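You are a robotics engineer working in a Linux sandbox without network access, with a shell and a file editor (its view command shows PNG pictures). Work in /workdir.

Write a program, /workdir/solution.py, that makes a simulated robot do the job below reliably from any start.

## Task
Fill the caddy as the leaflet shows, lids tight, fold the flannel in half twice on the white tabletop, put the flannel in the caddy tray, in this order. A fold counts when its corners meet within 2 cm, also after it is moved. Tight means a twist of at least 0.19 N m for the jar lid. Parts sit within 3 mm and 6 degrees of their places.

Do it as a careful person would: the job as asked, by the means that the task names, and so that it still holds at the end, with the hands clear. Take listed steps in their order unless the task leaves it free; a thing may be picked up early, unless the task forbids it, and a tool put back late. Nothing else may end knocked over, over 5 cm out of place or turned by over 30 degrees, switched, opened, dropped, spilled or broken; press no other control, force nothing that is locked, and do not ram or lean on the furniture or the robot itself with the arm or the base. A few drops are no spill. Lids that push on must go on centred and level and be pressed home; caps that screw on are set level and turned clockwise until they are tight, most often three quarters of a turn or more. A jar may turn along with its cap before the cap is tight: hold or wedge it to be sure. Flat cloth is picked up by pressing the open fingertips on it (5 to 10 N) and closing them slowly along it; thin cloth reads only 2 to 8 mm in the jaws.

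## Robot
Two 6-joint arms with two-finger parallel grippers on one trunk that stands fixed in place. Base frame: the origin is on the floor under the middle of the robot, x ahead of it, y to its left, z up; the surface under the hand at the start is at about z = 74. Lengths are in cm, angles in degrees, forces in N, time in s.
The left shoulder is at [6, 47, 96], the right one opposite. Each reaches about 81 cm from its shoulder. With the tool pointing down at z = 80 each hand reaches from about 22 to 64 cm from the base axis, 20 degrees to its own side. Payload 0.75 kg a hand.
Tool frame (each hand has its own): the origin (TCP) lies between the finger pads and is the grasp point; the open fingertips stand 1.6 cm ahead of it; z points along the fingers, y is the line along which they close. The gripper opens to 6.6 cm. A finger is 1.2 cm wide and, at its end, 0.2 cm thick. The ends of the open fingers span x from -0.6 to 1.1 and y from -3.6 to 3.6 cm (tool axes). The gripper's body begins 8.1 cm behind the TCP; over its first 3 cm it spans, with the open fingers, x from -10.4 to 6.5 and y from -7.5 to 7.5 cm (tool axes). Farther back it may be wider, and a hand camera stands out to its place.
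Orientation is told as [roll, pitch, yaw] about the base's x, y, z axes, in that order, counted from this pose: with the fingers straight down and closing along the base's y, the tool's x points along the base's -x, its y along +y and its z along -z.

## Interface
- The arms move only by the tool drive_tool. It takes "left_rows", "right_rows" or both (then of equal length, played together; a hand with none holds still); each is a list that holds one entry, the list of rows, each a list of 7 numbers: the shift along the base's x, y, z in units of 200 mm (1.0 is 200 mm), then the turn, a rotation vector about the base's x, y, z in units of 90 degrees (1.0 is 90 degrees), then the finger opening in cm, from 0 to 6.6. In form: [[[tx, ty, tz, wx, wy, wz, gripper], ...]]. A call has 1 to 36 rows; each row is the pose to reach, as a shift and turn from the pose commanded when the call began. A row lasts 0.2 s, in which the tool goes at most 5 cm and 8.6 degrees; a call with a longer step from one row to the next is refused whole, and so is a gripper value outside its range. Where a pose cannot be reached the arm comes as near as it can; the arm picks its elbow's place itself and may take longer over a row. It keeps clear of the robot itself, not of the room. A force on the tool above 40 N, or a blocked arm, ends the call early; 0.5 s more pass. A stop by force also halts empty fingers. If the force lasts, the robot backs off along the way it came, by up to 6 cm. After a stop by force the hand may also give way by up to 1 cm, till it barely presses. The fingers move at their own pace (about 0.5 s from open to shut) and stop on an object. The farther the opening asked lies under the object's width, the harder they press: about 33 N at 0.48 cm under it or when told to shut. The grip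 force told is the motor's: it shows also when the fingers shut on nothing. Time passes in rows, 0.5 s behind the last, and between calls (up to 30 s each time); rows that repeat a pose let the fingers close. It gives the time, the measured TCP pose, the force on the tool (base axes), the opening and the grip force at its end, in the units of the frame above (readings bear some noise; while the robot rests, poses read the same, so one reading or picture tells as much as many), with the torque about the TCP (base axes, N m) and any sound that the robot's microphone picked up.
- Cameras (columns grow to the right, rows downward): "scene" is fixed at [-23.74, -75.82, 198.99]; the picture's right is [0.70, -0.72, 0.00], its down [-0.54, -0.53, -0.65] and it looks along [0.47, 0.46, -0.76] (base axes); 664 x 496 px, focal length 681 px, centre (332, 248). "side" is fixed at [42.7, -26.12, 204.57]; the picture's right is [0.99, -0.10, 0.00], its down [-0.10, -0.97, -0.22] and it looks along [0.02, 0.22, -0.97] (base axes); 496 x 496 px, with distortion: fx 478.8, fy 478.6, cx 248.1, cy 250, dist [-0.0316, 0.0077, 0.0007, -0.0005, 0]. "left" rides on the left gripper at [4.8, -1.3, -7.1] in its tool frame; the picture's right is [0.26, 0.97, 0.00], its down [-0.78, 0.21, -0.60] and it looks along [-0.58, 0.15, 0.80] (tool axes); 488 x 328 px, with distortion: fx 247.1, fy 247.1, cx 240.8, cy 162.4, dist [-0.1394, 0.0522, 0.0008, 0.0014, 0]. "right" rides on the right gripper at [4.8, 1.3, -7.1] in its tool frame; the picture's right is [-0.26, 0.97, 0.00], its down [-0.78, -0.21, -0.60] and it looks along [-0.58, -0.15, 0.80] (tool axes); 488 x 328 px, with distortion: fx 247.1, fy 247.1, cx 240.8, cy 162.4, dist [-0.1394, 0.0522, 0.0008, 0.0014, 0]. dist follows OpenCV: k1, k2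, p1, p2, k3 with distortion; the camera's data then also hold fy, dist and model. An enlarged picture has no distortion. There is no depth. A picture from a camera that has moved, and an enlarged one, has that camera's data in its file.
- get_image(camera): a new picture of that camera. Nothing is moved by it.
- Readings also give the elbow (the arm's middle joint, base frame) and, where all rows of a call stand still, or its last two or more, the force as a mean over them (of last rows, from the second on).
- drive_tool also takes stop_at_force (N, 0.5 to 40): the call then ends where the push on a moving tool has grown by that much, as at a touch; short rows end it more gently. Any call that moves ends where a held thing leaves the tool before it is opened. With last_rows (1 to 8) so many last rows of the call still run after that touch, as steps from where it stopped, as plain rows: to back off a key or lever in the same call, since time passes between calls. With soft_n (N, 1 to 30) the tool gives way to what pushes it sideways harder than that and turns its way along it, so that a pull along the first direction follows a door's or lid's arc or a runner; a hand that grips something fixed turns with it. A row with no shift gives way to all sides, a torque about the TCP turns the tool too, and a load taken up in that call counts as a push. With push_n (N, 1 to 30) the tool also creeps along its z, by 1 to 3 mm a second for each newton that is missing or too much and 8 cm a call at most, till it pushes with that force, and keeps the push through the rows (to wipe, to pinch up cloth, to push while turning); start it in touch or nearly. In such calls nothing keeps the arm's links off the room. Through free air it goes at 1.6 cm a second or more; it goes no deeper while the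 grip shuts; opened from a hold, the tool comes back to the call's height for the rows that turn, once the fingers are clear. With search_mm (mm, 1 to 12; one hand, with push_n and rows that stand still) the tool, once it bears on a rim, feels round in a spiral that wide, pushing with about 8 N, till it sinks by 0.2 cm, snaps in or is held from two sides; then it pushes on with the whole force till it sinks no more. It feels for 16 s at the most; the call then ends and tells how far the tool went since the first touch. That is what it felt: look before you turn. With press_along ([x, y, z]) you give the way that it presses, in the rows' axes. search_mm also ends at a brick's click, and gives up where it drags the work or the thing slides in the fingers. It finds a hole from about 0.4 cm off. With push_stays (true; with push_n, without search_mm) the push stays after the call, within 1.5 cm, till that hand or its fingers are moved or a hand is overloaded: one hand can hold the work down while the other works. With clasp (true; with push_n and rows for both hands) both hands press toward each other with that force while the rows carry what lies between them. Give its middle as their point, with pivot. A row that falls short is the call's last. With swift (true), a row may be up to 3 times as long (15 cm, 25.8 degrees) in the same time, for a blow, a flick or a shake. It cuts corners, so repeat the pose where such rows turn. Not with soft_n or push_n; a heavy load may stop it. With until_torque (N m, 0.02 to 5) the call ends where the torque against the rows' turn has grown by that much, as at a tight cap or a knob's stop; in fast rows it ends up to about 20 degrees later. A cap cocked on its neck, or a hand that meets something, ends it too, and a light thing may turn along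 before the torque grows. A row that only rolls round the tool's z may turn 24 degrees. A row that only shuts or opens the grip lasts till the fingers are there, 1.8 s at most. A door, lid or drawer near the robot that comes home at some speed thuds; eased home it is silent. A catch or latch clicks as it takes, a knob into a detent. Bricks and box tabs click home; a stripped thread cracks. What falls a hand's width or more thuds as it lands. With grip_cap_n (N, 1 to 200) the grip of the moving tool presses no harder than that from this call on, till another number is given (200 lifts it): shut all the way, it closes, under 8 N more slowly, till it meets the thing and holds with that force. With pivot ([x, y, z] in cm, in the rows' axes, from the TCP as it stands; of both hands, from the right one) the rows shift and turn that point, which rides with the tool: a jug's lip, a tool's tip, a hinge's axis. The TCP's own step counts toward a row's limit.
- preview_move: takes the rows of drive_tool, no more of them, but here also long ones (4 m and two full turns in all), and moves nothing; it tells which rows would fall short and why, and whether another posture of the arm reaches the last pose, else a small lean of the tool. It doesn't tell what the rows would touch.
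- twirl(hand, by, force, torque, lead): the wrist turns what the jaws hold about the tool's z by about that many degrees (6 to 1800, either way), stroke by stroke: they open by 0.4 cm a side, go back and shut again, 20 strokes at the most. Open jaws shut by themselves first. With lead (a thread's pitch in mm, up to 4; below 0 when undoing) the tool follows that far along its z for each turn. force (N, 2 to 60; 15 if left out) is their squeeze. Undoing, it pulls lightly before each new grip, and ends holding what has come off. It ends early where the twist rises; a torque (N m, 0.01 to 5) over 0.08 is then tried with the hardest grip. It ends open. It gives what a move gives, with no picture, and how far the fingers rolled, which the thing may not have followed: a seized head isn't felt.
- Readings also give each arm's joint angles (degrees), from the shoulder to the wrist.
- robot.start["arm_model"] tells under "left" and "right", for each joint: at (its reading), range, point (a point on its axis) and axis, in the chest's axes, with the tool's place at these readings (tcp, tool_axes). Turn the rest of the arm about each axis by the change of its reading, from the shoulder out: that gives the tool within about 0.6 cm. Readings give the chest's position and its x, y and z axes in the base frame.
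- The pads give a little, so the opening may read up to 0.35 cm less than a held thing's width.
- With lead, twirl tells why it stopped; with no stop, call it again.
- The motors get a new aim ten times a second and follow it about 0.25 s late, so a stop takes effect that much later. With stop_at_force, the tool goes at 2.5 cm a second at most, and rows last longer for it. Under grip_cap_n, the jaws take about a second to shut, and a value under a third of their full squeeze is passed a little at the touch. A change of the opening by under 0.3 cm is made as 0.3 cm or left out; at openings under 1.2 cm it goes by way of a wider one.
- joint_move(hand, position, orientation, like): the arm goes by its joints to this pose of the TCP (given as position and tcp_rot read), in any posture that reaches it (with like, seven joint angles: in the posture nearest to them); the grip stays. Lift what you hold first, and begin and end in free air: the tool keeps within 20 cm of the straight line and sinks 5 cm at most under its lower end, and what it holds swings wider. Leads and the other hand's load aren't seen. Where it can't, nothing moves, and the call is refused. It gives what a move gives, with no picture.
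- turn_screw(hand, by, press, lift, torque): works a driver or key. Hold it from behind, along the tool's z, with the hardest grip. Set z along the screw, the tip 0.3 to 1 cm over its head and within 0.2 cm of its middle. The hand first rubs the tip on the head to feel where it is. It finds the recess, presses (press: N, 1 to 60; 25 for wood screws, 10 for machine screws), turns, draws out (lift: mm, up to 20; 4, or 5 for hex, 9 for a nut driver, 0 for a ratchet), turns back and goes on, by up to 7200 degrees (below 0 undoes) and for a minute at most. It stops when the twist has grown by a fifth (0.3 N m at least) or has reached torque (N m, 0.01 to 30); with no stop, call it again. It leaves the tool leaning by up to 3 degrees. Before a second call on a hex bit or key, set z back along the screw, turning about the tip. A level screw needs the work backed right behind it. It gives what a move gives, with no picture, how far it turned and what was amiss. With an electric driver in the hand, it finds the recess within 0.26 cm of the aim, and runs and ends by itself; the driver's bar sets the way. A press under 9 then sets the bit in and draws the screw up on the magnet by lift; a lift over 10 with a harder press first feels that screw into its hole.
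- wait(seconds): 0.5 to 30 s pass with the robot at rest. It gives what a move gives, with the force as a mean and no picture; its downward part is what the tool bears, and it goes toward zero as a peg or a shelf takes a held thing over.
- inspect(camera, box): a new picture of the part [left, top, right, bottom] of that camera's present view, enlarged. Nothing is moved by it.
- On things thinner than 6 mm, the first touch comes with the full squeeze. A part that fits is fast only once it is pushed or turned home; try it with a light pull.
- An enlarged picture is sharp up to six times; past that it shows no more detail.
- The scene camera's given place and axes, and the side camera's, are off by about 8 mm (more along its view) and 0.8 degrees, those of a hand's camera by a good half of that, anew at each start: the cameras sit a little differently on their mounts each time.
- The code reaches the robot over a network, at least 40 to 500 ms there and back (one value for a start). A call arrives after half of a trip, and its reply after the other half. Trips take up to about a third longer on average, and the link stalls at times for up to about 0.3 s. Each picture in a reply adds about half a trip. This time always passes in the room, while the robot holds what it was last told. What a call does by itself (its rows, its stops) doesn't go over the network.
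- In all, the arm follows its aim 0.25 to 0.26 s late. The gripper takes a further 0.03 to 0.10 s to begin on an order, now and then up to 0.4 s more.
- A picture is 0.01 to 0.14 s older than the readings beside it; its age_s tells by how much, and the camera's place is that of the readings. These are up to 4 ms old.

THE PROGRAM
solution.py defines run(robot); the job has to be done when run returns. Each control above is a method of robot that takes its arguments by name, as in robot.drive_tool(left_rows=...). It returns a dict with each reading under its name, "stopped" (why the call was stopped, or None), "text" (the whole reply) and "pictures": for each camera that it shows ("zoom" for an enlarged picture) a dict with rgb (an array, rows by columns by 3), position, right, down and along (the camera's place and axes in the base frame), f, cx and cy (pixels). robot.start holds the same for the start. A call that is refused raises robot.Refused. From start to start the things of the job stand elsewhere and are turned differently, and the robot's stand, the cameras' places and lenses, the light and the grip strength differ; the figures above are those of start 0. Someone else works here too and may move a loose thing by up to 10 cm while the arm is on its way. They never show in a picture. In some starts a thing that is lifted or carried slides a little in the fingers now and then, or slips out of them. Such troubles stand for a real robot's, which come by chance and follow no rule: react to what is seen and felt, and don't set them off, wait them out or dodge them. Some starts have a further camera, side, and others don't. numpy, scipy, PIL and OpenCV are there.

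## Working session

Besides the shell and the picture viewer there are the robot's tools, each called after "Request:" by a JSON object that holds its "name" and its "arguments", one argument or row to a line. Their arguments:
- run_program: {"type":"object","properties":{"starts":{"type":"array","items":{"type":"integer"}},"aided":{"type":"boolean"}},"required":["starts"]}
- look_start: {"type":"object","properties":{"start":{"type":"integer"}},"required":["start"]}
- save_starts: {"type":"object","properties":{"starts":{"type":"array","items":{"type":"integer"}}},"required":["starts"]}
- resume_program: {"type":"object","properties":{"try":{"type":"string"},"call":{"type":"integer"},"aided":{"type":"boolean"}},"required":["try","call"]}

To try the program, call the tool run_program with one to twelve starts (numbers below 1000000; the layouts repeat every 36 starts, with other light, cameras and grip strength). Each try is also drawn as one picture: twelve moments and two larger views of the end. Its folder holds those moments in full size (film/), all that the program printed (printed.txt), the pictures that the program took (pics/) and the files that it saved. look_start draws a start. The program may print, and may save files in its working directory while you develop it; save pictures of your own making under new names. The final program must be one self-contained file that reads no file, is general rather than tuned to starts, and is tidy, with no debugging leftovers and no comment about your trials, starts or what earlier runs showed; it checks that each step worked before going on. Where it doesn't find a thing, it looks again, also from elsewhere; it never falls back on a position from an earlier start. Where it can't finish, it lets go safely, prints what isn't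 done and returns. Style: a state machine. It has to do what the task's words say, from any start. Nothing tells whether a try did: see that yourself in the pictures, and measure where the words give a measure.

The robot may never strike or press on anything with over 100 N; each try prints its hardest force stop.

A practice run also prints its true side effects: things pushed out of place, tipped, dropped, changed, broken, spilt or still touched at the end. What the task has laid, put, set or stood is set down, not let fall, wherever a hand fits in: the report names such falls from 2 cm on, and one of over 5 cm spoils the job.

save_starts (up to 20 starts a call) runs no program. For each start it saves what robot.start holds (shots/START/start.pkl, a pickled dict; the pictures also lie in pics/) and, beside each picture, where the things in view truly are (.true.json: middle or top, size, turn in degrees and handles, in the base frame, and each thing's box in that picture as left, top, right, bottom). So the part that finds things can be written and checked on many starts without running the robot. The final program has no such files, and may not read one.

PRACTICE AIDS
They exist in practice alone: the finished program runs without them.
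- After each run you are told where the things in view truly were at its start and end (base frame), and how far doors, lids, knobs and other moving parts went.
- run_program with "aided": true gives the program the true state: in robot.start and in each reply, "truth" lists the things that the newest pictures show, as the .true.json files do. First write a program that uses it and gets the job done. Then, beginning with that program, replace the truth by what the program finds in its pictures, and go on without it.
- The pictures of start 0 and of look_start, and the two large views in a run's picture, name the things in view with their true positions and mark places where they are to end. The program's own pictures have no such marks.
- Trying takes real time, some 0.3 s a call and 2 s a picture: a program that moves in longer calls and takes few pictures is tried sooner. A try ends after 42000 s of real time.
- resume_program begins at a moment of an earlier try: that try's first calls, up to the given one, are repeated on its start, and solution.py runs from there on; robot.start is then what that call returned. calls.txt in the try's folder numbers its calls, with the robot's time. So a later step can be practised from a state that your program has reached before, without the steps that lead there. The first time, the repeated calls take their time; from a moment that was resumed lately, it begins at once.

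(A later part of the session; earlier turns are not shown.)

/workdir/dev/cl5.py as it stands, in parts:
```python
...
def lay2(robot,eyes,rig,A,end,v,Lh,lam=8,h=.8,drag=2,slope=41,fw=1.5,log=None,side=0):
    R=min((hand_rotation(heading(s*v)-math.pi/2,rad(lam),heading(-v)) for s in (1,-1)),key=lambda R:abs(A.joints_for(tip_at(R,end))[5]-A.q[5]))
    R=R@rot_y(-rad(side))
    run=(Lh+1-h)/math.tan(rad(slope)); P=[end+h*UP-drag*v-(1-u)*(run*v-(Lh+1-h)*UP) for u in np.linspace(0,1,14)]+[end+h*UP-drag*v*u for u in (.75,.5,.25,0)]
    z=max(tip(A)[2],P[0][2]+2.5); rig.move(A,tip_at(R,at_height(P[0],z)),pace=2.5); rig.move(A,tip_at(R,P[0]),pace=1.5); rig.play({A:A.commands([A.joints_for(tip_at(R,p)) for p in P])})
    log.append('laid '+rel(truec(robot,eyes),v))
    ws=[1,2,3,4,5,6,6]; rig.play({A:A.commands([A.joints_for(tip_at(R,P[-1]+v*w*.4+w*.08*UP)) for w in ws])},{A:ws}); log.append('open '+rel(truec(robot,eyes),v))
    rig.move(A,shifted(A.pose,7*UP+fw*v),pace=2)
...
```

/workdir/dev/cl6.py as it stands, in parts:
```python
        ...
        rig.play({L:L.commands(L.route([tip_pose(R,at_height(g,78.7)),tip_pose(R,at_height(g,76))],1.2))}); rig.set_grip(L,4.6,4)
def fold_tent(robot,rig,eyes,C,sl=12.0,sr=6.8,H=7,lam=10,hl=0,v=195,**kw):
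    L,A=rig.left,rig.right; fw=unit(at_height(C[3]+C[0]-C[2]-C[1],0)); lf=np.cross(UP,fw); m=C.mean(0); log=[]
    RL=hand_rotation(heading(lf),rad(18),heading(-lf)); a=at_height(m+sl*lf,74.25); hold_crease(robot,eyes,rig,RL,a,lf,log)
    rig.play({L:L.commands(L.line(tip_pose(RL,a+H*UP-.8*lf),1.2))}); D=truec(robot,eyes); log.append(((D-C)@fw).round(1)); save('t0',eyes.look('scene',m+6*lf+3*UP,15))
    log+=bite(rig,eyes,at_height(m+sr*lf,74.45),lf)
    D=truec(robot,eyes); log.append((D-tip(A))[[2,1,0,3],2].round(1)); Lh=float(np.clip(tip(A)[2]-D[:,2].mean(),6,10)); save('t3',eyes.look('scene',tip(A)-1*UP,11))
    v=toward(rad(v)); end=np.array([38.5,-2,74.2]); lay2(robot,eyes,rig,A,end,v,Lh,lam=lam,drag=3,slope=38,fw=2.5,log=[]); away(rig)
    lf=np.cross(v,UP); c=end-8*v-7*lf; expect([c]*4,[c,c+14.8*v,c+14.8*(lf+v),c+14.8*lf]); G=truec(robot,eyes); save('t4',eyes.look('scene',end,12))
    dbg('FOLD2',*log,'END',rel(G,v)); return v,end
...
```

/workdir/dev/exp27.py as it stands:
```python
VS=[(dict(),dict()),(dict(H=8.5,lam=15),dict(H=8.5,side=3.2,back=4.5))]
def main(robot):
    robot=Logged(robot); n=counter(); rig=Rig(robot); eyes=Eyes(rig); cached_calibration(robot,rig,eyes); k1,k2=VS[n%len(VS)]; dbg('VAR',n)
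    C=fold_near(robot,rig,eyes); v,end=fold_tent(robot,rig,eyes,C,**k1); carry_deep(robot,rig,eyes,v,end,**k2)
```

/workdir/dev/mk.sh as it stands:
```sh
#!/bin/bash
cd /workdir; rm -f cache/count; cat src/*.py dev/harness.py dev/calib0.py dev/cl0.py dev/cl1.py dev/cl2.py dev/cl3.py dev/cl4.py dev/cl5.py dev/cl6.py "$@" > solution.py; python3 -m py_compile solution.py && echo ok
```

```bash
cd /workdir && sed -i 's/R=R@rot_y(-rad(side))/R=R@rot_y(rad(side))/' dev/cl5.py && sed -i 's/end=np.array(\[38.5,-2,74.2\])/end=np.array([36.5,-4,74.2])/; s/hl=0,v=195/hl=0,v=200/' dev/cl6.py && dev/mk.sh dev/exp27.py && python3 dev/dry.py 33; cat dev/cl3.py | sed -n 1,200p | grep -n "def " ; grep -n "def " dev/cl1.py; cat dev/mock.py dev/dry.py
```

```text
ok
REACH right [44.4 -1.  89. ] [ 51.  58.  27.  -3.  91. 134.]
REACH right [45.7 -1.2 88.8] [ 50.  60.  25.  -3.  90. 129.]
REACH right [47.  -1.5 88.7] [ 49.  60.  25.  -4.  88. 125.]
REACH right [48.2 -1.8 88.5] [ 49.  60.  25.  -5.  86. 121.]
REACH right [48.9 -1.9 88.5] [ 48.  60.  25.  -5.  85. 119.]
REACH right [48.9 -1.6 87.9] [ 48.  62.  23.  -5.  86. 119.]
REACH right [48.9 -1.4 87.3] [ 48.  63.  23.  -5.  85. 119.]
REACH right [48.9 -1.3 86.8] [ 48.  63.  23.  -5.  85. 119.]
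REACH right [48.9 -1.2 86.2] [ 48.  64.  22.  -5.  84. 119.]
REACH right [49.  -1.5 86.2] [ 48.  65.  21.  -5.  86. 118.]
REACH right [48.7 -0.8 85.6] [ 49.  65.  21.  -5.  85. 119.]
REACH right [48.4 -0.4 85. ] [ 49.  66.  20.  -5.  84. 120.]
REACH right [48.1 -0.1 84.4] [ 50.  67.  20.  -5.  84. 120.]
REACH right [47.6  0.2 85.3] [ 50.  62.  27.  -5.  80. 121.]
dry 0 done
REACH right [46.2 -0.6 89. ] [ 51.  60.  25.  -5.  88. 130.]
REACH right [47.7 -0.6 89. ] [ 50.  60.  25.  -6.  85. 126.]
REACH right [49.1 -0.7 88.9] [ 49.  60.  25.  -7.  82. 122.]
REACH right [49.8 -0.8 88.8] [ 49.  60.  25.  -8.  81. 120.]
REACH right [49.8 -0.4 88.1] [ 49.  62.  23.  -8.  81. 121.]
REACH right [49.9 -0.2 87.3] [ 49.  63.  23.  -8.  80. 120.]
REACH right [49.8 -0.  86.5] [ 49.  64.  22.  -7.  80. 120.]
REACH right [50.  -0.3 86.4] [ 49.  65.  21.  -7.  81. 119.]
REACH right [49.6  0.3 85.9] [ 50.  65.  21.  -8.  81. 120.]
REACH right [49.3  0.8 87. ] [ 50.  63.  23.  -8.  79. 121.]
dry 1 done
REACH right [44.4 -1.  89. ] [ 51.  58.  27.  -3.  91. 134.]
REACH right [45.7 -1.2 88.8] [ 50.  60.  25.  -3.  90. 129.]
REACH right [47.  -1.5 88.7] [ 49.  60.  25.  -4.  88. 125.]
REACH right [48.2 -1.8 88.5] [ 49.  60.  25.  -5.  86. 121.]
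REACH right [48.9 -1.9 88.5] [ 48.  60.  25.  -5.  85. 119.]
REACH right [48.9 -1.6 87.9] [ 48.  62.  23.  -5.  86. 119.]
REACH right [48.9 -1.4 87.3] [ 48.  63.  23.  -5.  85. 119.]
REACH right [48.9 -1.3 86.8] [ 48.  63.  23.  -5.  85. 119.]
REACH right [48.9 -1.2 86.2] [ 48.  64.  22.  -5.  84. 119.]
REACH right [49.  -1.5 86.2] [ 48.  65.  21.  -5.  86. 118.]
REACH right [48.7 -0.8 85.6] [ 49.  65.  21.  -5.  85. 119.]
REACH right [48.4 -0.4 85. ] [ 49.  66.  20.  -5.  84. 120.]
REACH right [48.1 -0.1 84.4] [ 50.  67.  20.  -5.  84. 120.]
REACH right [47.6  0.2 85.3] [ 50.  62.  27.  -5.  80. 121.]
dry 2 done
REACH right [46.2 -0.6 89. ] [ 51.  60.  25.  -5.  88. 130.]
REACH right [47.7 -0.6 89. ] [ 50.  60.  25.  -6.  85. 126.]
REACH right [49.1 -0.7 88.9] [ 49.  60.  25.  -7.  82. 122.]
REACH right [49.8 -0.8 88.8] [ 49.  60.  25.  -8.  81. 120.]
REACH right [49.8 -0.4 88.1] [ 49.  62.  23.  -8.  81. 121.]
REACH right [49.9 -0.2 87.3] [ 49.  63.  23.  -8.  80. 120.]
REACH right [49.8 -0.  86.5] [ 49.  64.  22.  -7.  80. 120.]
REACH right [50.  -0.3 86.4] [ 49.  65.  21.  -7.  81. 119.]
REACH right [49.6  0.3 85.9] [ 50.  65.  21.  -8.  81. 120.]
REACH right [49.3  0.8 87. ] [ 50.  63.  23.  -8.  79. 121.]
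dry 3 done
REACH right [44.4 -1.  89. ] [ 51.  58.  27.  -3.  91. 134.]
REACH right [45.7 -1.2 88.8] [ 50.  60.  25.  -3.  90. 129.]
REACH right [47.  -1.5 88.7] [ 49.  60.  25.  -4.  88. 125.]
REACH right [48.2 -1.8 88.5] [ 49.  60.  25.  -5.  86. 121.]
REACH right [48.9 -1.9 88.5] [ 48.  60.  25.  -5.  85. 119.]
REACH right [48.9 -1.6 87.9] [ 48.  62.  23.  -5.  86. 119.]
REACH right [48.9 -1.4 87.3] [ 48.  63.  23.  -5.  85. 119.]
REACH right [48.9 -1.3 86.8] [ 48.  63.  23.  -5.  85. 119.]
REACH right [48.9 -1.2 86.2] [ 48.  64.  22.  -5.  84. 119.]
REACH right [49.  -1.5 86.2] [ 48.  65.  21.  -5.  86. 118.]
REACH right [48.7 -0.8 85.6] [ 49.  65.  21.  -5.  85. 119.]
REACH right [48.4 -0.4 85. ] [ 49.  66.  20.  -5.  84. 120.]
REACH right [48.1 -0.1 84.4] [ 50.  67.  20.  -5.  84. 120.]
REACH right [47.6  0.2 85.3] [ 50.  62.  27.  -5.  80. 121.]
dry 4 done
REACH right [46.2 -0.6 89. ] [ 51.  60.  25.  -5.  88. 130.]
REACH right [47.7 -0.6 89. ] [ 50.  60.  25.  -6.  85. 126.]
REACH right [49.1 -0.7 88.9] [ 49.  60.  25.  -7.  82. 122.]
REACH right [49.8 -0.8 88.8] [ 49.  60.  25.  -8.  81. 120.]
REACH right [49.8 -0.4 88.1] [ 49.  62.  23.  -8.  81. 121.]
REACH right [49.9 -0.2 87.3] [ 49.  63.  23.  -8.  80. 120.]
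REACH right [49.8 -0.  86.5] [ 49.  64.  22.  -7.  80. 120.]
REACH right [50.  -0.3 86.4] [ 49.  65.  21.  -7.  81. 119.]
REACH right [49.6  0.3 85.9] [ 50.  65.  21.  -8.  81. 120.]
REACH right [49.3  0.8 87. ] [ 50.  63.  23.  -8.  79. 121.]
dry 5 done
REACH right [44.4 -1.  89. ] [ 51.  58.  27.  -3.  91. 134.]
REACH right [45.7 -1.2 88.8] [ 50.  60.  25.  -3.  90. 129.]
REACH right [47.  -1.5 88.7] [ 49.  60.  25.  -4.  88. 125.]
REACH right [48.2 -1.8 88.5] [ 49.  60.  25.  -5.  86. 121.]
REACH right [48.9 -1.9 88.5] [ 48.  60.  25.  -5.  85. 119.]
REACH right [48.9 -1.6 87.9] [ 48.  62.  23.  -5.  86. 119.]
REACH right [48.9 -1.4 87.3] [ 48.  63.  23.  -5.  85. 119.]
REACH right [48.9 -1.3 86.8] [ 48.  63.  23.  -5.  85. 119.]
REACH right [48.9 -1.2 86.2] [ 48.  64.  22.  -5.  84. 119.]
REACH right [49.  -1.5 86.2] [ 48.  65.  21.  -5.  86. 118.]
REACH right [48.7 -0.8 85.6] [ 49.  65.  21.  -5.  85. 119.]
REACH right [48.4 -0.4 85. ] [ 49.  66.  20.  -5.  84. 120.]
REACH right [48.1 -0.1 84.4] [ 50.  67.  20.  -5.  84. 120.]
REACH right [47.6  0.2 85.3] [ 50.  62.  27.  -5.  80. 121.]
dry 6 done
REACH right [46.2 -0.6 89. ] [ 51.  60.  25.  -5.  88. 130.]
REACH right [47.7 -0.6 89. ] [ 50.  60.  25.  -6.  85. 126.]
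REACH right [49.1 -0.7 88.9] [ 49.  60.  25.  -7.  82. 122.]
REACH right [49.8 -0.8 88.8] [ 49.  60.  25.  -8.  81. 120.]
REACH right [49.8 -0.4 88.1] [ 49.  62.  23.  -8.  81. 121.]
REACH right [49.9 -0.2 87.3] [ 49.  63.  23.  -8.  80. 120.]
REACH right [49.8 -0.  86.5] [ 49.  64.  22.  -7.  80. 120.]
REACH right [50.  -0.3 86.4] [ 49.  65.  21.  -7.  81. 119.]
REACH right [49.6  0.3 85.9] [ 50.  65.  21.  -8.  81. 120.]
REACH right [49.3  0.8 87. ] [ 50.  63.  23.  -8.  79. 121.]
dry 7 done
REACH right [44.4 -1.  89. ] [ 51.  58.  27.  -3.  91. 134.]
REACH right [45.7 -1.2 88.8] [ 50.  60.  25.  -3.  90. 129.]
REACH right [47.  -1.5 88.7] [ 49.  60.  25.  -4.  88. 125.]
REACH right [48.2 -1.8 88.5] [ 49.  60.  25.  -5.  86. 121.]
REACH right [48.9 -1.9 88.5] [ 48.  60.  25.  -5.  85. 119.]
REACH right [48.9 -1.6 87.9] [ 48.  62.  23.  -5.  86. 119.]
REACH right [48.9 -1.4 87.3] [ 48.  63.  23.  -5.  85. 119.]
REACH right [48.9 -1.3 86.8] [ 48.  63.  23.  -5.  85. 119.]
REACH right [48.9 -1.2 86.2] [ 48.  64.  22.  -5.  84. 119.]
REACH right [49.  -1.5 86.2] [ 48.  65.  21.  -5.  86. 118.]
REACH right [48.7 -0.8 85.6] [ 49.  65.  21.  -5.  85. 119.]
REACH right [48.4 -0.4 85. ] [ 49.  66.  20.  -5.  84. 120.]
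REACH right [48.1 -0.1 84.4] [ 50.  67.  20.  -5.  84. 120.]
REACH right [47.6  0.2 85.3] [ 50.  62.  27.  -5.  80. 121.]
dry 8 done
REACH right [46.2 -0.6 89. ] [ 51.  60.  25.  -5.  88. 130.]
REACH right [47.7 -0.6 89. ] [ 50.  60.  25.  -6.  85. 126.]
REACH right [49.1 -0.7 88.9] [ 49.  60.  25.  -7.  82. 122.]
REACH right [49.8 -0.8 88.8] [ 49.  60.  25.  -8.  81. 120.]
REACH right [49.8 -0.4 88.1] [ 49.  62.  23.  -8.  81. 121.]
REACH right [49.9 -0.2 87.3] [ 49.  63.  23.  -8.  80. 120.]
REACH right [49.8 -0.  86.5] [ 49.  64.  22.  -7.  80. 120.]
REACH right [50.  -0.3 86.4] [ 49.  65.  21.  -7.  81. 119.]
REACH right [49.6  0.3 85.9] [ 50.  65.  21.  -8.  81. 120.]
REACH right [49.3  0.8 87. ] [ 50.  63.  23.  -8.  79. 121.]
dry 9 done
REACH right [44.4 -1.  89. ] [ 51.  58.  27.  -3.  91. 134.]
REACH right [45.7 -1.2 88.8] [ 50.  60.  25.  -3.  90. 129.]
REACH right [47.  -1.5 88.7] [ 49.  60.  25.  -4.  88. 125.]
REACH right [48.2 -1.8 88.5] [ 49.  60.  25.  -5.  86. 121.]
REACH right [48.9 -1.9 88.5] [ 48.  60.  25.  -5.  85. 119.]
REACH right [48.9 -1.6 87.9] [ 48.  62.  23.  -5.  86. 119.]
REACH right [48.9 -1.4 87.3] [ 48.  63.  23.  -5.  85. 119.]
REACH right [48.9 -1.3 86.8] [ 48.  63.  23.  -5.  85. 119.]
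REACH right [48.9 -1.2 86.2] [ 48.  64.  22.  -5.  84. 119.]
REACH right [49.  -1.5 86.2] [ 48.  65.  21.  -5.  86. 118.]
REACH right [48.7 -0.8 85.6] [ 49.  65.  21.  -5.  85. 119.]
REACH right [48.4 -0.4 85. ] [ 49.  66.  20.  -5.  84. 120.]
REACH right [48.1 -0.1 84.4] [ 50.  67.  20.  -5.  84. 120.]
REACH right [47.6  0.2 85.3] [ 50.  62.  27.  -5.  80. 121.]
dry 10 done
REACH right [46.2 -0.6 89. ] [ 51.  60.  25.  -5.  88. 130.]
REACH right [47.7 -0.6 89. ] [ 50.  60.  25.  -6.  85. 126.]
REACH right [49.1 -0.7 88.9] [ 49.  60.  25.  -7.  82. 122.]
REACH right [49.8 -0.8 88.8] [ 49.  60.  25.  -8.  81. 120.]
REACH right [49.8 -0.4 88.1] [ 49.  62.  23.  -8.  81. 121.]
REACH right [49.9 -0.2 87.3] [ 49.  63.  23.  -8.  80. 120.]
REACH right [49.8 -0.  86.5] [ 49.  64.  22.  -7.  80. 120.]
REACH right [50.  -0.3 86.4] [ 49.  65.  21.  -7.  81. 119.]
REACH right [49.6  0.3 85.9] [ 50.  65.  21.  -8.  81. 120.]
REACH right [49.3  0.8 87. ] [ 50.  63.  23.  -8.  79. 121.]
dry 11 done
REACH right [44.4 -1.  89. ] [ 51.  58.  27.  -3.  91. 134.]
REACH right [45.7 -1.2 88.8] [ 50.  60.  25.  -3.  90. 129.]
REACH right [47.  -1.5 88.7] [ 49.  60.  25.  -4.  88. 125.]
REACH right [48.2 -1.8 88.5] [ 49.  60.  25.  -5.  86. 121.]
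REACH right [48.9 -1.9 88.5] [ 48.  60.  25.  -5.  85. 119.]
REACH right [48.9 -1.6 87.9] [ 48.  62.  23.  -5.  86. 119.]
REACH right [48.9 -1.4 87.3] [ 48.  63.  23.  -5.  85. 119.]
REACH right [48.9 -1.3 86.8] [ 48.  63.  23.  -5.  85. 119.]
REACH right [48.9 -1.2 86.2] [ 48.  64.  22.  -5.  84. 119.]
REACH right [49.  -1.5 86.2] [ 48.  65.  21.  -5.  86. 118.]
REACH right [48.7 -0.8 85.6] [ 49.  65.  21.  -5.  85. 119.]
REACH right [48.4 -0.4 85. ] [ 49.  66.  20.  -5.  84. 120.]
REACH right [48.1 -0.1 84.4] [ 50.  67.  20.  -5.  84. 120.]
REACH right [47.6  0.2 85.3] [ 50.  62.  27.  -5.  80. 121.]
dry 12 done
REACH right [46.2 -0.6 89. ] [ 51.  60.  25.  -5.  88. 130.]
REACH right [47.7 -0.6 89. ] [ 50.  60.  25.  -6.  85. 126.]
REACH right [49.1 -0.7 88.9] [ 49.  60.  25.  -7.  82. 122.]
REACH right [49.8 -0.8 88.8] [ 49.  60.  25.  -8.  81. 120.]
REACH right [49.8 -0.4 88.1] [ 49.  62.  23.  -8.  81. 121.]
REACH right [49.9 -0.2 87.3] [ 49.  63.  23.  -8.  80. 120.]
REACH right [49.8 -0.  86.5] [ 49.  64.  22.  -7.  80. 120.]
REACH right [50.  -0.3 86.4] [ 49.  65.  21.  -7.  81. 119.]
REACH right [49.6  0.3 85.9] [ 50.  65.  21.  -8.  81. 120.]
REACH right [49.3  0.8 87. ] [ 50.  63.  23.  -8.  79. 121.]
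dry 13 done
REACH right [44.4 -1.  89. ] [ 51.  58.  27.  -3.  91. 134.]
REACH right [45.7 -1.2 88.8] [ 50.  60.  25.  -3.  90. 129.]
REACH right [47.  -1.5 88.7] [ 49.  60.  25.  -4.  88. 125.]
REACH right [48.2 -1.8 88.5] [ 49.  60.  25.  -5.  86. 121.]
REACH right [48.9 -1.9 88.5] [ 48.  60.  25.  -5.  85. 119.]
REACH right [48.9 -1.6 87.9] [ 48.  62.  23.  -5.  86. 119.]
REACH right [48.9 -1.4 87.3] [ 48.  63.  23.  -5.  85. 119.]
REACH right [48.9 -1.3 86.8] [ 48.  63.  23.  -5.  85. 119.]
REACH right [48.9 -1.2 86.2] [ 48.  64.  22.  -5.  84. 119.]
REACH right [49.  -1.5 86.2] [ 48.  65.  21.  -5.  86. 118.]
REACH right [48.7 -0.8 85.6] [ 49.  65.  21.  -5.  85. 119.]
REACH right [48.4 -0.4 85. ] [ 49.  66.  20.  -5.  84. 120.]
REACH right [48.1 -0.1 84.4] [ 50.  67.  20.  -5.  84. 120.]
REACH right [47.6  0.2 85.3] [ 50.  62.  27.  -5.  80. 121.]
dry 14 done
REACH right [46.2 -0.6 89. ] [ 51.  60.  25.  -5.  88. 130.]
REACH right [47.7 -0.6 89. ] [ 50.  60.  25.  -6.  85. 126.]
REACH right [49.1 -0.7 88.9] [ 49.  60.  25.  -7.  82. 122.]
REACH right [49.8 -0.8 88.8] [ 49.  60.  25.  -8.  81. 120.]
REACH right [49.8 -0.4 88.1] [ 49.  62.  23.  -8.  81. 121.]
REACH right [49.9 -0.2 87.3] [ 49.  63.  23.  -8.  80. 120.]
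REACH right [49.8 -0.  86.5] [ 49.  64.  22.  -7.  80. 120.]
REACH right [50.  -0.3 86.4] [ 49.  65.  21.  -7.  81. 119.]
REACH right [49.6  0.3 85.9] [ 50.  65.  21.  -8.  81. 120.]
REACH right [49.3  0.8 87. ] [ 50.  63.  23.  -8.  79. 121.]
dry 15 done
REACH right [44.4 -1.  89. ] [ 51.  58.  27.  -3.  91. 134.]
REACH right [45.7 -1.2 88.8] [ 50.  60.  25.  -3.  90. 129.]
REACH right [47.  -1.5 88.7] [ 49.  60.  25.  -4.  88. 125.]
REACH right [48.2 -1.8 88.5] [ 49.  60.  25.  -5.  86. 121.]
REACH right [48.9 -1.9 88.5] [ 48.  60.  25.  -5.  85. 119.]
REACH right [48.9 -1.6 87.9] [ 48.  62.  23.  -5.  86. 119.]
REACH right [48.9 -1.4 87.3] [ 48.  63.  23.  -5.  85. 119.]
REACH right [48.9 -1.3 86.8] [ 48.  63.  23.  -5.  85. 119.]
REACH right [48.9 -1.2 86.2] [ 48.  64.  22.  -5.  84. 119.]
REACH right [49.  -1.5 86.2] [ 48.  65.  21.  -5.  86. 118.]
REACH right [48.7 -0.8 85.6] [ 49.  65.  21.  -5.  85. 119.]
REACH right [48.4 -0.4 85. ] [ 49.  66.  20.  -5.  84. 120.]
REACH right [48.1 -0.1 84.4] [ 50.  67.  20.  -5.  84. 120.]
REACH right [47.6  0.2 85.3] [ 50.  62.  27.  -5.  80. 121.]
dry 16 done
REACH right [46.2 -0.6 89. ] [ 51.  60.  25.  -5.  88. 130.]
REACH right [47.7 -0.6 89. ] [ 50.  60.  25.  -6.  85. 126.]
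REACH right [49.1 -0.7 88.9] [ 49.  60.  25.  -7.  82. 122.]
REACH right [49.8 -0.8 88.8] [ 49.  60.  25.  -8.  81. 120.]
REACH right [49.8 -0.4 88.1] [ 49.  62.  23.  -8.  81. 121.]
REACH right [49.9 -0.2 87.3] [ 49.  63.  23.  -8.  80. 120.]
REACH right [49.8 -0.  86.5] [ 49.  64.  22.  -7.  80. 120.]
REACH right [50.  -0.3 86.4] [ 49.  65.  21.  -7.  81. 119.]
REACH right [49.6  0.3 85.9] [ 50.  65.  21.  -8.  81. 120.]
REACH right [49.3  0.8 87. ] [ 50.  63.  23.  -8.  79. 121.]
dry 17 done
REACH right [44.4 -1.  89. ] [ 51.  58.  27.  -3.  91. 134.]
REACH right [45.7 -1.2 88.8] [ 50.  60.  25.  -3.  90. 129.]
REACH right [47.  -1.5 88.7] [ 49.  60.  25.  -4.  88. 125.]
REACH right [48.2 -1.8 88.5] [ 49.  60.  25.  -5.  86. 121.]
REACH right [48.9 -1.9 88.5] [ 48.  60.  25.  -5.  85. 119.]
REACH right [48.9 -1.6 87.9] [ 48.  62.  23.  -5.  86. 119.]
REACH right [48.9 -1.4 87.3] [ 48.  63.  23.  -5.  85. 119.]
REACH right [48.9 -1.3 86.8] [ 48.  63.  23.  -5.  85. 119.]
REACH right [48.9 -1.2 86.2] [ 48.  64.  22.  -5.  84. 119.]
REACH right [49.  -1.5 86.2] [ 48.  65.  21.  -5.  86. 118.]
REACH right [48.7 -0.8 85.6] [ 49.  65.  21.  -5.  85. 119.]
REACH right [48.4 -0.4 85. ] [ 49.  66.  20.  -5.  84. 120.]
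REACH right [48.1 -0.1 84.4] [ 50.  67.  20.  -5.  84. 120.]
REACH right [47.6  0.2 85.3] [ 50.  62.  27.  -5.  80. 121.]
dry 18 done
REACH right [46.2 -0.6 89. ] [ 51.  60.  25.  -5.  88. 130.]
REACH right [47.7 -0.6 89. ] [ 50.  60.  25.  -6.  85. 126.]
REACH right [49.1 -0.7 88.9] [ 49.  60.  25.  -7.  82. 122.]
REACH right [49.8 -0.8 88.8] [ 49.  60.  25.  -8.  81. 120.]
REACH right [49.8 -0.4 88.1] [ 49.  62.  23.  -8.  81. 121.]
REACH right [49.9 -0.2 87.3] [ 49.  63.  23.  -8.  80. 120.]
REACH right [49.8 -0.  86.5] [ 49.  64.  22.  -7.  80. 120.]
REACH right [50.  -0.3 86.4] [ 49.  65.  21.  -7.  81. 119.]
REACH right [49.6  0.3 85.9] [ 50.  65.  21.  -8.  81. 120.]
REACH right [49.3  0.8 87. ] [ 50.  63.  23.  -8.  79. 121.]
dry 19 done
REACH right [44.4 -1.  89. ] [ 51.  58.  27.  -3.  91. 134.]
REACH right [45.7 -1.2 88.8] [ 50.  60.  25.  -3.  90. 129.]
REACH right [47.  -1.5 88.7] [ 49.  60.  25.  -4.  88. 125.]
< truncated lines 265-291 >
...CH right [48.2 -1.8 88.5] [ 49.  60.  25.  -5.  86. 121.]
REACH right [48.9 -1.9 88.5] [ 48.  60.  25.  -5.  85. 119.]
REACH right [48.9 -1.6 87.9] [ 48.  62.  23.  -5.  86. 119.]
REACH right [48.9 -1.4 87.3] [ 48.  63.  23.  -5.  85. 119.]
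REACH right [48.9 -1.3 86.8] [ 48.  63.  23.  -5.  85. 119.]
REACH right [48.9 -1.2 86.2] [ 48.  64.  22.  -5.  84. 119.]
REACH right [49.  -1.5 86.2] [ 48.  65.  21.  -5.  86. 118.]
REACH right [48.7 -0.8 85.6] [ 49.  65.  21.  -5.  85. 119.]
REACH right [48.4 -0.4 85. ] [ 49.  66.  20.  -5.  84. 120.]
REACH right [48.1 -0.1 84.4] [ 50.  67.  20.  -5.  84. 120.]
REACH right [47.6  0.2 85.3] [ 50.  62.  27.  -5.  80. 121.]
dry 22 done
REACH right [46.2 -0.6 89. ] [ 51.  60.  25.  -5.  88. 130.]
REACH right [47.7 -0.6 89. ] [ 50.  60.  25.  -6.  85. 126.]
REACH right [49.1 -0.7 88.9] [ 49.  60.  25.  -7.  82. 122.]
REACH right [49.8 -0.8 88.8] [ 49.  60.  25.  -8.  81. 120.]
REACH right [49.8 -0.4 88.1] [ 49.  62.  23.  -8.  81. 121.]
REACH right [49.9 -0.2 87.3] [ 49.  63.  23.  -8.  80. 120.]
REACH right [49.8 -0.  86.5] [ 49.  64.  22.  -7.  80. 120.]
REACH right [50.  -0.3 86.4] [ 49.  65.  21.  -7.  81. 119.]
REACH right [49.6  0.3 85.9] [ 50.  65.  21.  -8.  81. 120.]
REACH right [49.3  0.8 87. ] [ 50.  63.  23.  -8.  79. 121.]
dry 23 done
REACH right [44.4 -1.  89. ] [ 51.  58.  27.  -3.  91. 134.]
REACH right [45.7 -1.2 88.8] [ 50.  60.  25.  -3.  90. 129.]
REACH right [47.  -1.5 88.7] [ 49.  60.  25.  -4.  88. 125.]
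REACH right [48.2 -1.8 88.5] [ 49.  60.  25.  -5.  86. 121.]
REACH right [48.9 -1.9 88.5] [ 48.  60.  25.  -5.  85. 119.]
REACH right [48.9 -1.6 87.9] [ 48.  62.  23.  -5.  86. 119.]
REACH right [48.9 -1.4 87.3] [ 48.  63.  23.  -5.  85. 119.]
REACH right [48.9 -1.3 86.8] [ 48.  63.  23.  -5.  85. 119.]
REACH right [48.9 -1.2 86.2] [ 48.  64.  22.  -5.  84. 119.]
REACH right [49.  -1.5 86.2] [ 48.  65.  21.  -5.  86. 118.]
REACH right [48.7 -0.8 85.6] [ 49.  65.  21.  -5.  85. 119.]
REACH right [48.4 -0.4 85. ] [ 49.  66.  20.  -5.  84. 120.]
REACH right [48.1 -0.1 84.4] [ 50.  67.  20.  -5.  84. 120.]
REACH right [47.6  0.2 85.3] [ 50.  62.  27.  -5.  80. 121.]
dry 24 done
REACH right [46.2 -0.6 89. ] [ 51.  60.  25.  -5.  88. 130.]
REACH right [47.7 -0.6 89. ] [ 50.  60.  25.  -6.  85. 126.]
REACH right [49.1 -0.7 88.9] [ 49.  60.  25.  -7.  82. 122.]
REACH right [49.8 -0.8 88.8] [ 49.  60.  25.  -8.  81. 120.]
REACH right [49.8 -0.4 88.1] [ 49.  62.  23.  -8.  81. 121.]
REACH right [49.9 -0.2 87.3] [ 49.  63.  23.  -8.  80. 120.]
REACH right [49.8 -0.  86.5] [ 49.  64.  22.  -7.  80. 120.]
REACH right [50.  -0.3 86.4] [ 49.  65.  21.  -7.  81. 119.]
REACH right [49.6  0.3 85.9] [ 50.  65.  21.  -8.  81. 120.]
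REACH right [49.3  0.8 87. ] [ 50.  63.  23.  -8.  79. 121.]
dry 25 done
REACH right [44.4 -1.  89. ] [ 51.  58.  27.  -3.  91. 134.]
REACH right [45.7 -1.2 88.8] [ 50.  60.  25.  -3.  90. 129.]
REACH right [47.  -1.5 88.7] [ 49.  60.  25.  -4.  88. 125.]
REACH right [48.2 -1.8 88.5] [ 49.  60.  25.  -5.  86. 121.]
REACH right [48.9 -1.9 88.5] [ 48.  60.  25.  -5.  85. 119.]
REACH right [48.9 -1.6 87.9] [ 48.  62.  23.  -5.  86. 119.]
REACH right [48.9 -1.4 87.3] [ 48.  63.  23.  -5.  85. 119.]
REACH right [48.9 -1.3 86.8] [ 48.  63.  23.  -5.  85. 119.]
REACH right [48.9 -1.2 86.2] [ 48.  64.  22.  -5.  84. 119.]
REACH right [49.  -1.5 86.2] [ 48.  65.  21.  -5.  86. 118.]
REACH right [48.7 -0.8 85.6] [ 49.  65.  21.  -5.  85. 119.]
REACH right [48.4 -0.4 85. ] [ 49.  66.  20.  -5.  84. 120.]
REACH right [48.1 -0.1 84.4] [ 50.  67.  20.  -5.  84. 120.]
REACH right [47.6  0.2 85.3] [ 50.  62.  27.  -5.  80. 121.]
dry 26 done
REACH right [46.2 -0.6 89. ] [ 51.  60.  25.  -5.  88. 130.]
REACH right [47.7 -0.6 89. ] [ 50.  60.  25.  -6.  85. 126.]
REACH right [49.1 -0.7 88.9] [ 49.  60.  25.  -7.  82. 122.]
REACH right [49.8 -0.8 88.8] [ 49.  60.  25.  -8.  81. 120.]
REACH right [49.8 -0.4 88.1] [ 49.  62.  23.  -8.  81. 121.]
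REACH right [49.9 -0.2 87.3] [ 49.  63.  23.  -8.  80. 120.]
REACH right [49.8 -0.  86.5] [ 49.  64.  22.  -7.  80. 120.]
REACH right [50.  -0.3 86.4] [ 49.  65.  21.  -7.  81. 119.]
REACH right [49.6  0.3 85.9] [ 50.  65.  21.  -8.  81. 120.]
REACH right [49.3  0.8 87. ] [ 50.  63.  23.  -8.  79. 121.]
dry 27 done
REACH right [44.4 -1.  89. ] [ 51.  58.  27.  -3.  91. 134.]
REACH right [45.7 -1.2 88.8] [ 50.  60.  25.  -3.  90. 129.]
REACH right [47.  -1.5 88.7] [ 49.  60.  25.  -4.  88. 125.]
REACH right [48.2 -1.8 88.5] [ 49.  60.  25.  -5.  86. 121.]
REACH right [48.9 -1.9 88.5] [ 48.  60.  25.  -5.  85. 119.]
REACH right [48.9 -1.6 87.9] [ 48.  62.  23.  -5.  86. 119.]
REACH right [48.9 -1.4 87.3] [ 48.  63.  23.  -5.  85. 119.]
REACH right [48.9 -1.3 86.8] [ 48.  63.  23.  -5.  85. 119.]
REACH right [48.9 -1.2 86.2] [ 48.  64.  22.  -5.  84. 119.]
REACH right [49.  -1.5 86.2] [ 48.  65.  21.  -5.  86. 118.]
REACH right [48.7 -0.8 85.6] [ 49.  65.  21.  -5.  85. 119.]
REACH right [48.4 -0.4 85. ] [ 49.  66.  20.  -5.  84. 120.]
REACH right [48.1 -0.1 84.4] [ 50.  67.  20.  -5.  84. 120.]
REACH right [47.6  0.2 85.3] [ 50.  62.  27.  -5.  80. 121.]
dry 28 done
REACH right [46.2 -0.6 89. ] [ 51.  60.  25.  -5.  88. 130.]
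REACH right [47.7 -0.6 89. ] [ 50.  60.  25.  -6.  85. 126.]
REACH right [49.1 -0.7 88.9] [ 49.  60.  25.  -7.  82. 122.]
REACH right [49.8 -0.8 88.8] [ 49.  60.  25.  -8.  81. 120.]
REACH right [49.8 -0.4 88.1] [ 49.  62.  23.  -8.  81. 121.]
REACH right [49.9 -0.2 87.3] [ 49.  63.  23.  -8.  80. 120.]
REACH right [49.8 -0.  86.5] [ 49.  64.  22.  -7.  80. 120.]
REACH right [50.  -0.3 86.4] [ 49.  65.  21.  -7.  81. 119.]
REACH right [49.6  0.3 85.9] [ 50.  65.  21.  -8.  81. 120.]
REACH right [49.3  0.8 87. ] [ 50.  63.  23.  -8.  79. 121.]
dry 29 done
REACH right [44.4 -1.  89. ] [ 51.  58.  27.  -3.  91. 134.]
REACH right [45.7 -1.2 88.8] [ 50.  60.  25.  -3.  90. 129.]
REACH right [47.  -1.5 88.7] [ 49.  60.  25.  -4.  88. 125.]
REACH right [48.2 -1.8 88.5] [ 49.  60.  25.  -5.  86. 121.]
REACH right [48.9 -1.9 88.5] [ 48.  60.  25.  -5.  85. 119.]
REACH right [48.9 -1.6 87.9] [ 48.  62.  23.  -5.  86. 119.]
REACH right [48.9 -1.4 87.3] [ 48.  63.  23.  -5.  85. 119.]
REACH right [48.9 -1.3 86.8] [ 48.  63.  23.  -5.  85. 119.]
REACH right [48.9 -1.2 86.2] [ 48.  64.  22.  -5.  84. 119.]
REACH right [49.  -1.5 86.2] [ 48.  65.  21.  -5.  86. 118.]
REACH right [48.7 -0.8 85.6] [ 49.  65.  21.  -5.  85. 119.]
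REACH right [48.4 -0.4 85. ] [ 49.  66.  20.  -5.  84. 120.]
REACH right [48.1 -0.1 84.4] [ 50.  67.  20.  -5.  84. 120.]
REACH right [47.6  0.2 85.3] [ 50.  62.  27.  -5.  80. 121.]
dry 30 done
REACH right [46.2 -0.6 89. ] [ 51.  60.  25.  -5.  88. 130.]
REACH right [47.7 -0.6 89. ] [ 50.  60.  25.  -6.  85. 126.]
REACH right [49.1 -0.7 88.9] [ 49.  60.  25.  -7.  82. 122.]
REACH right [49.8 -0.8 88.8] [ 49.  60.  25.  -8.  81. 120.]
REACH right [49.8 -0.4 88.1] [ 49.  62.  23.  -8.  81. 121.]
REACH right [49.9 -0.2 87.3] [ 49.  63.  23.  -8.  80. 120.]
REACH right [49.8 -0.  86.5] [ 49.  64.  22.  -7.  80. 120.]
REACH right [50.  -0.3 86.4] [ 49.  65.  21.  -7.  81. 119.]
REACH right [49.6  0.3 85.9] [ 50.  65.  21.  -8.  81. 120.]
REACH right [49.3  0.8 87. ] [ 50.  63.  23.  -8.  79. 121.]
dry 31 done
REACH right [44.4 -1.  89. ] [ 51.  58.  27.  -3.  91. 134.]
REACH right [45.7 -1.2 88.8] [ 50.  60.  25.  -3.  90. 129.]
REACH right [47.  -1.5 88.7] [ 49.  60.  25.  -4.  88. 125.]
REACH right [48.2 -1.8 88.5] [ 49.  60.  25.  -5.  86. 121.]
REACH right [48.9 -1.9 88.5] [ 48.  60.  25.  -5.  85. 119.]
REACH right [48.9 -1.6 87.9] [ 48.  62.  23.  -5.  86. 119.]
REACH right [48.9 -1.4 87.3] [ 48.  63.  23.  -5.  85. 119.]
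REACH right [48.9 -1.3 86.8] [ 48.  63.  23.  -5.  85. 119.]
REACH right [48.9 -1.2 86.2] [ 48.  64.  22.  -5.  84. 119.]
REACH right [49.  -1.5 86.2] [ 48.  65.  21.  -5.  86. 118.]
REACH right [48.7 -0.8 85.6] [ 49.  65.  21.  -5.  85. 119.]
REACH right [48.4 -0.4 85. ] [ 49.  66.  20.  -5.  84. 120.]
REACH right [48.1 -0.1 84.4] [ 50.  67.  20.  -5.  84. 120.]
REACH right [47.6  0.2 85.3] [ 50.  62.  27.  -5.  80. 121.]
dry 32 done
2:def expect(C,O=None): pass
3:def tips_of(arm,pose=None):
5:def level(rig,arm,R,g,F=4):
11:def ridge(rig,arm,R,g,w,F,step=.35,fade=None):
17:def stretch(rig,C,by=.8):
19:def fold_one(robot,rig,eyes,xend=41,yend=0,w=4.0):
32:def jaw_pose(R0,inner,o,w,tilt):
37:def low_tip(arm,o):
39:def hem(robot,eyes,rig,arm,R0,e,o,w=4.4,d=3.4,F=7,gap=0.0,top=9,touch=True,t=.23,name=None):
46:    def P(x): return jaw_pose(R0,inner,o,x,min(math.radians(top),math.atan((inner[2]-zo-gap)/(x+.2))))
54:def curl(robot,rig,eyes,C,kind,side=1.6):
59:def fold_near(robot,rig,eyes,kind=0,xend=30,yend=1,w=4.0,mid=(39.5,1.5),off=0):
77:def turn_page(robot,rig,eyes,C,sr=1.5,sl=12.3,fwd=10,h=1.5,k=0.0,rad=.92,**kw):
87:    def targets(D): return {a:at_height(D[[1,2]].mean(0)+s*lf+(d+k)*fw,74+h) for a,s in ((L,sl),(Rr,sr))}
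89:    def pose(a,u):
2:def truec(robot,eyes):
7:def fold1(robot,rig,eyes,xend=29,yend=2):
22:def pinch4(rig,eyes,arm,R,g,w,F,fade=None,step=.6,name=None,z=74.3):
37:def fold1b(robot,rig,eyes,xend=43,yend=2):
52:def finger_pose(R,p,out,w):
55:def edge_grab(rig,eyes,arm,e,out,w,d,F,tilt=0,shut=0,name=None):
58:    def P(x,h=0): return finger_pose(R,e+(x-d)*out+h*UP,out,x)
69:def scoop(rig,eyes,arm,e,out,lean=42,deep=2.5,F=4,name=None):
74:    def P(s,h=0,x=w): return finger_pose(R,e+s*out+h*UP,out,x)
84:def tip(arm): return carry(arm.pose,[0,0,1.6])
85:def fold2(robot,rig,eyes,C,side=4.5,w=4.8,tilt=4,rel='a',k=0.0,h=1.1):
90:    def target(D): return at_height(D[[1,2]].mean(0)+side*fw+(hem+k)*out,74+h)
103:def carry_in(robot,rig,eyes,C,out,fw,side=4,w=5.6,tilt=8,F=9):
115:def square(robot,eyes):
119:def report(C,out,fw): return np.round(np.stack([(C-C[1])@fw,(C-C[1])@out,C[:,2]-74])[:,[2,0,3]],1).tolist()
120:def carry_test(robot,rig,eyes,kind,name,w=5.2,tilt=8):
132:def sweep(rig,fn,n):
135:def tip_at(R,p): return frame(R,p-R@np.array([0,0,1.6]))
136:def fold1c(robot,rig,eyes,xm=39.5,yend=10.5):
146:    def poses(m,h,u):
154:def scoop2(rig,eyes,arm,e,out,lean=35,deep=2.5,F=6,hold=7.5,pace=.5,name=None,push=False):
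158:    def P(s,h=0,x=w): return finger_pose(R,e+s*out+h*UP,out,x)
171:def hang_fold(rig,e,RS,w,F,end,d,z=74.15,h=.7,RS2=None,look=None):
182:def rotate_strip(rig,m0,h0,m1,h1,half=9):
184:    def poses(u,up=0):
194:def carry2(robot,rig,eyes,kind,w=5.2,tilt=8,back=0,F=7):
"""kinematics-only stand-in for the robot: catches reach and row errors offline"""
import sys,os,math,numpy as np,importlib.util
sys.path.insert(0,'/workdir/dev'); import common
from scipy.spatial.transform import Rotation as Ro
BOXES=np.array([[[-10.4,-3,-13],[0,3,-8.1]],[[-2.5,-7.5,-11.5],[2.5,7.5,-8.1]],[[0,-3.5,-11],[6.8,3.5,-6.3]],[[-2,-5,-8.1],[2,5,-3]],[[-3.5,-3.5,-20],[3.5,3.5,-11]]])
PTS=np.vstack([lo+(hi-lo)*np.stack(np.meshgrid(*[np.linspace(0,1,6)]*3),-1).reshape(-1,3) for lo,hi in BOXES])
def module(path='/workdir/solution.py'):
    os.makedirs('/tmp/mock',exist_ok=True); os.chdir('/tmp/mock')
    sp=importlib.util.spec_from_file_location('sol',path); S=importlib.util.module_from_spec(sp); sys.modules['sol']=S; sp.loader.exec_module(S); return S
class Mock:
    class Refused(Exception): pass
    def __init__(self,S,n=33):
        self.S=S; self.start=common.start(n); self.rig=S.Rig(self); self.P={a.side:a.pose for a in self.rig.arms}; self.g={'left':6.6,'right':6.6}; self.worst={}
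    def reply(self,text=''):
        r={'stopped':None,'text':text,'pictures':{}}
        for s,P in self.P.items():
            r[s+'_position']=list(P[:3,3]); r[s+'_tcp_rot']=list(Ro.from_matrix(P[:3,:3]@self.S.HAND_DOWN.T).as_euler('xyz',degrees=True)); r[s+'_grip_width']=self.g[s]; r[s+'_contact_force']=[0,0,0]
        return r
    def drive_tool(self,**kw):
        S=self.S
        tr={a.side:[self.P[a.side]] for a in self.rig.arms}
        for a in self.rig.arms:
            rows=kw.get(a.side+'_rows')
            if not rows: continue
            base=self.P[a.side]
            for r in rows[0]:
                P=S.frame(S.turn(np.array(r[3:6])*math.pi/2)@base[:3,:3],base[:3,3]+20*np.array(r[:3])); q=a.kin.backward(P)
                tr[a.side].append(P)
                if np.any(q<a.kin.low) or np.any(q>a.kin.high) or q[2]<math.radians(34): print('REACH',a.side,P[:3,3].round(1),np.degrees(q).round())
            self.P[a.side]=P; self.g[a.side]=r[6]
        worst=9
        for k in range(max(map(len,tr.values()))):
            A,B=(t[min(k,len(t)-1)] for t in tr.values())
            for P,Q in ((A,B),(B,A)):
                p=S.carry(S.inverse(P)@Q,PTS); d=min(np.linalg.norm(np.maximum(np.maximum(lo-p,p-hi),0),axis=1).min() for lo,hi in BOXES)
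                if d<worst: worst,where=d,(A[:3,3].round(1),B[:3,3].round(1))
        if worst<.8: print('HANDS',round(worst,1),where)
        return self.reply()
import sys; sys.path.insert(0,'/workdir/dev')
from mock import *
import inspect
S=module(); T=common.truth(33); N=int(sys.argv[1]) if len(sys.argv)>1 else 1
for n in range(N):
    m=Mock(S); m.truth=T; S.Logged=lambda r:r; S.counter=lambda:n; S.save=lambda *a:None; S.dbg=lambda *a:None
    st={'C':np.array(common.truth(33)['flannel']['own_corners'])}
    def cal(r,rig,eyes): eyes.M=np.eye(4); eyes.look=lambda *a,**k:None
    S.cached_calibration=cal; S.truec=S.corners_true=lambda r,e:st['C'].copy()
    if n==0: orig={k:getattr(S,k) for k in ('drag','hang_fold','rotate_strip','page','page2','hang2') if hasattr(S,k)}
    def drag(r,rig,e,x=23.9,y=1.0):
        orig['drag'](r,rig,e,x,y); st['C']=np.array([[x,y+14.5,74],[x,y-14.5,74],[x+29.7,y-14.5,74],[x+29.7,y+14.5,74]],float); return st['C'].copy()
    def hf(rig,e,RS,w,F,end,d,*a,**k):
        orig['hang_fold'](rig,e,RS,w,F,end,d,*a,**k); x=end[0]-13.5*d[0]; st['C']=np.array([[x,end[1]+s*14.8,74] for s in (1,-1,-1,1)],float)
    def rs(rig,m0,h0,m1,h1,*a):
        orig['rotate_strip'](rig,m0,h0,m1,h1,*a); st['C']=(st['C']-m0)@S.rot_z(h1-h0).T+m1
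    def wrap_page(name):
        def pg(r,rig,e,C,*a,**k):
            orig[name](r,rig,e,C,*a,**k); u=S.unit(C[0]-C[1]); f=np.cross(u,S.UP)*k.get('hand',1); st['C']=np.array([C[1]]*4)
            T['flannel']['corners']=[C[1],C[1]+14.8*u,C[1]+14.8*(u+f),C[1]+14.8*f]; return st['C'].copy()
        return pg
    def h2(rig,e,RS,w,F,end,d,*a,**k):
        orig['hang2'](rig,e,RS,w,F,end,d,*a,**k); x=end[0]-13.5*d[0]
        if 'seq' in k:
            c=np.array([x,end[1]-7.4,74]); st['C']=np.array([c]*4); T['flannel']['corners']=[c,c+14.8*d,c+14.8*(d+S.Y),c+14.8*S.Y]
        else: st['C']=np.array([[x,end[1]+s*14.8,74] for s in (1,-1,-1,1)],float)
    def ex(C,O=None):
        st['C']=np.array(C,float)
        if O is not None: T['flannel']['corners']=O
    S.expect=ex
    S.hang2=h2
    S.drag,S.hang_fold,S.rotate_strip=drag,hf,rs
    for k in ('page','page2'):
        if k in orig: setattr(S,k,wrap_page(k))
    S.main(m); print('dry',n,'done')
```

```bash
cd /workdir && sed -i 's/end=np.array(\[36.5,-4,74.2\])/end=np.array([35,-2.5,74.2])/; s/hl=0,v=200/hl=0,v=172/; s/drag=3,slope=38,fw=2.5/drag=2.5,slope=41,fw=2.5/' dev/cl6.py && cat > dev/dr.sh <<'E'
#!/bin/bash
cd /workdir; python3 dev/dry.py ${1:-1} 2>&1 | awk '/^dry|Error|Trace|File/{print; n=0; next} {if(n++<4) print}' | head -40
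E
chmod +x dev/dr.sh; dev/mk.sh dev/exp27.py && dev/dr.sh 2
```

```text
ok
REACH right [48.9 -4.9 89.2] [ 47.  55.  34.  -8.  85. 146.]
dry 0 done
dry 1 done
```

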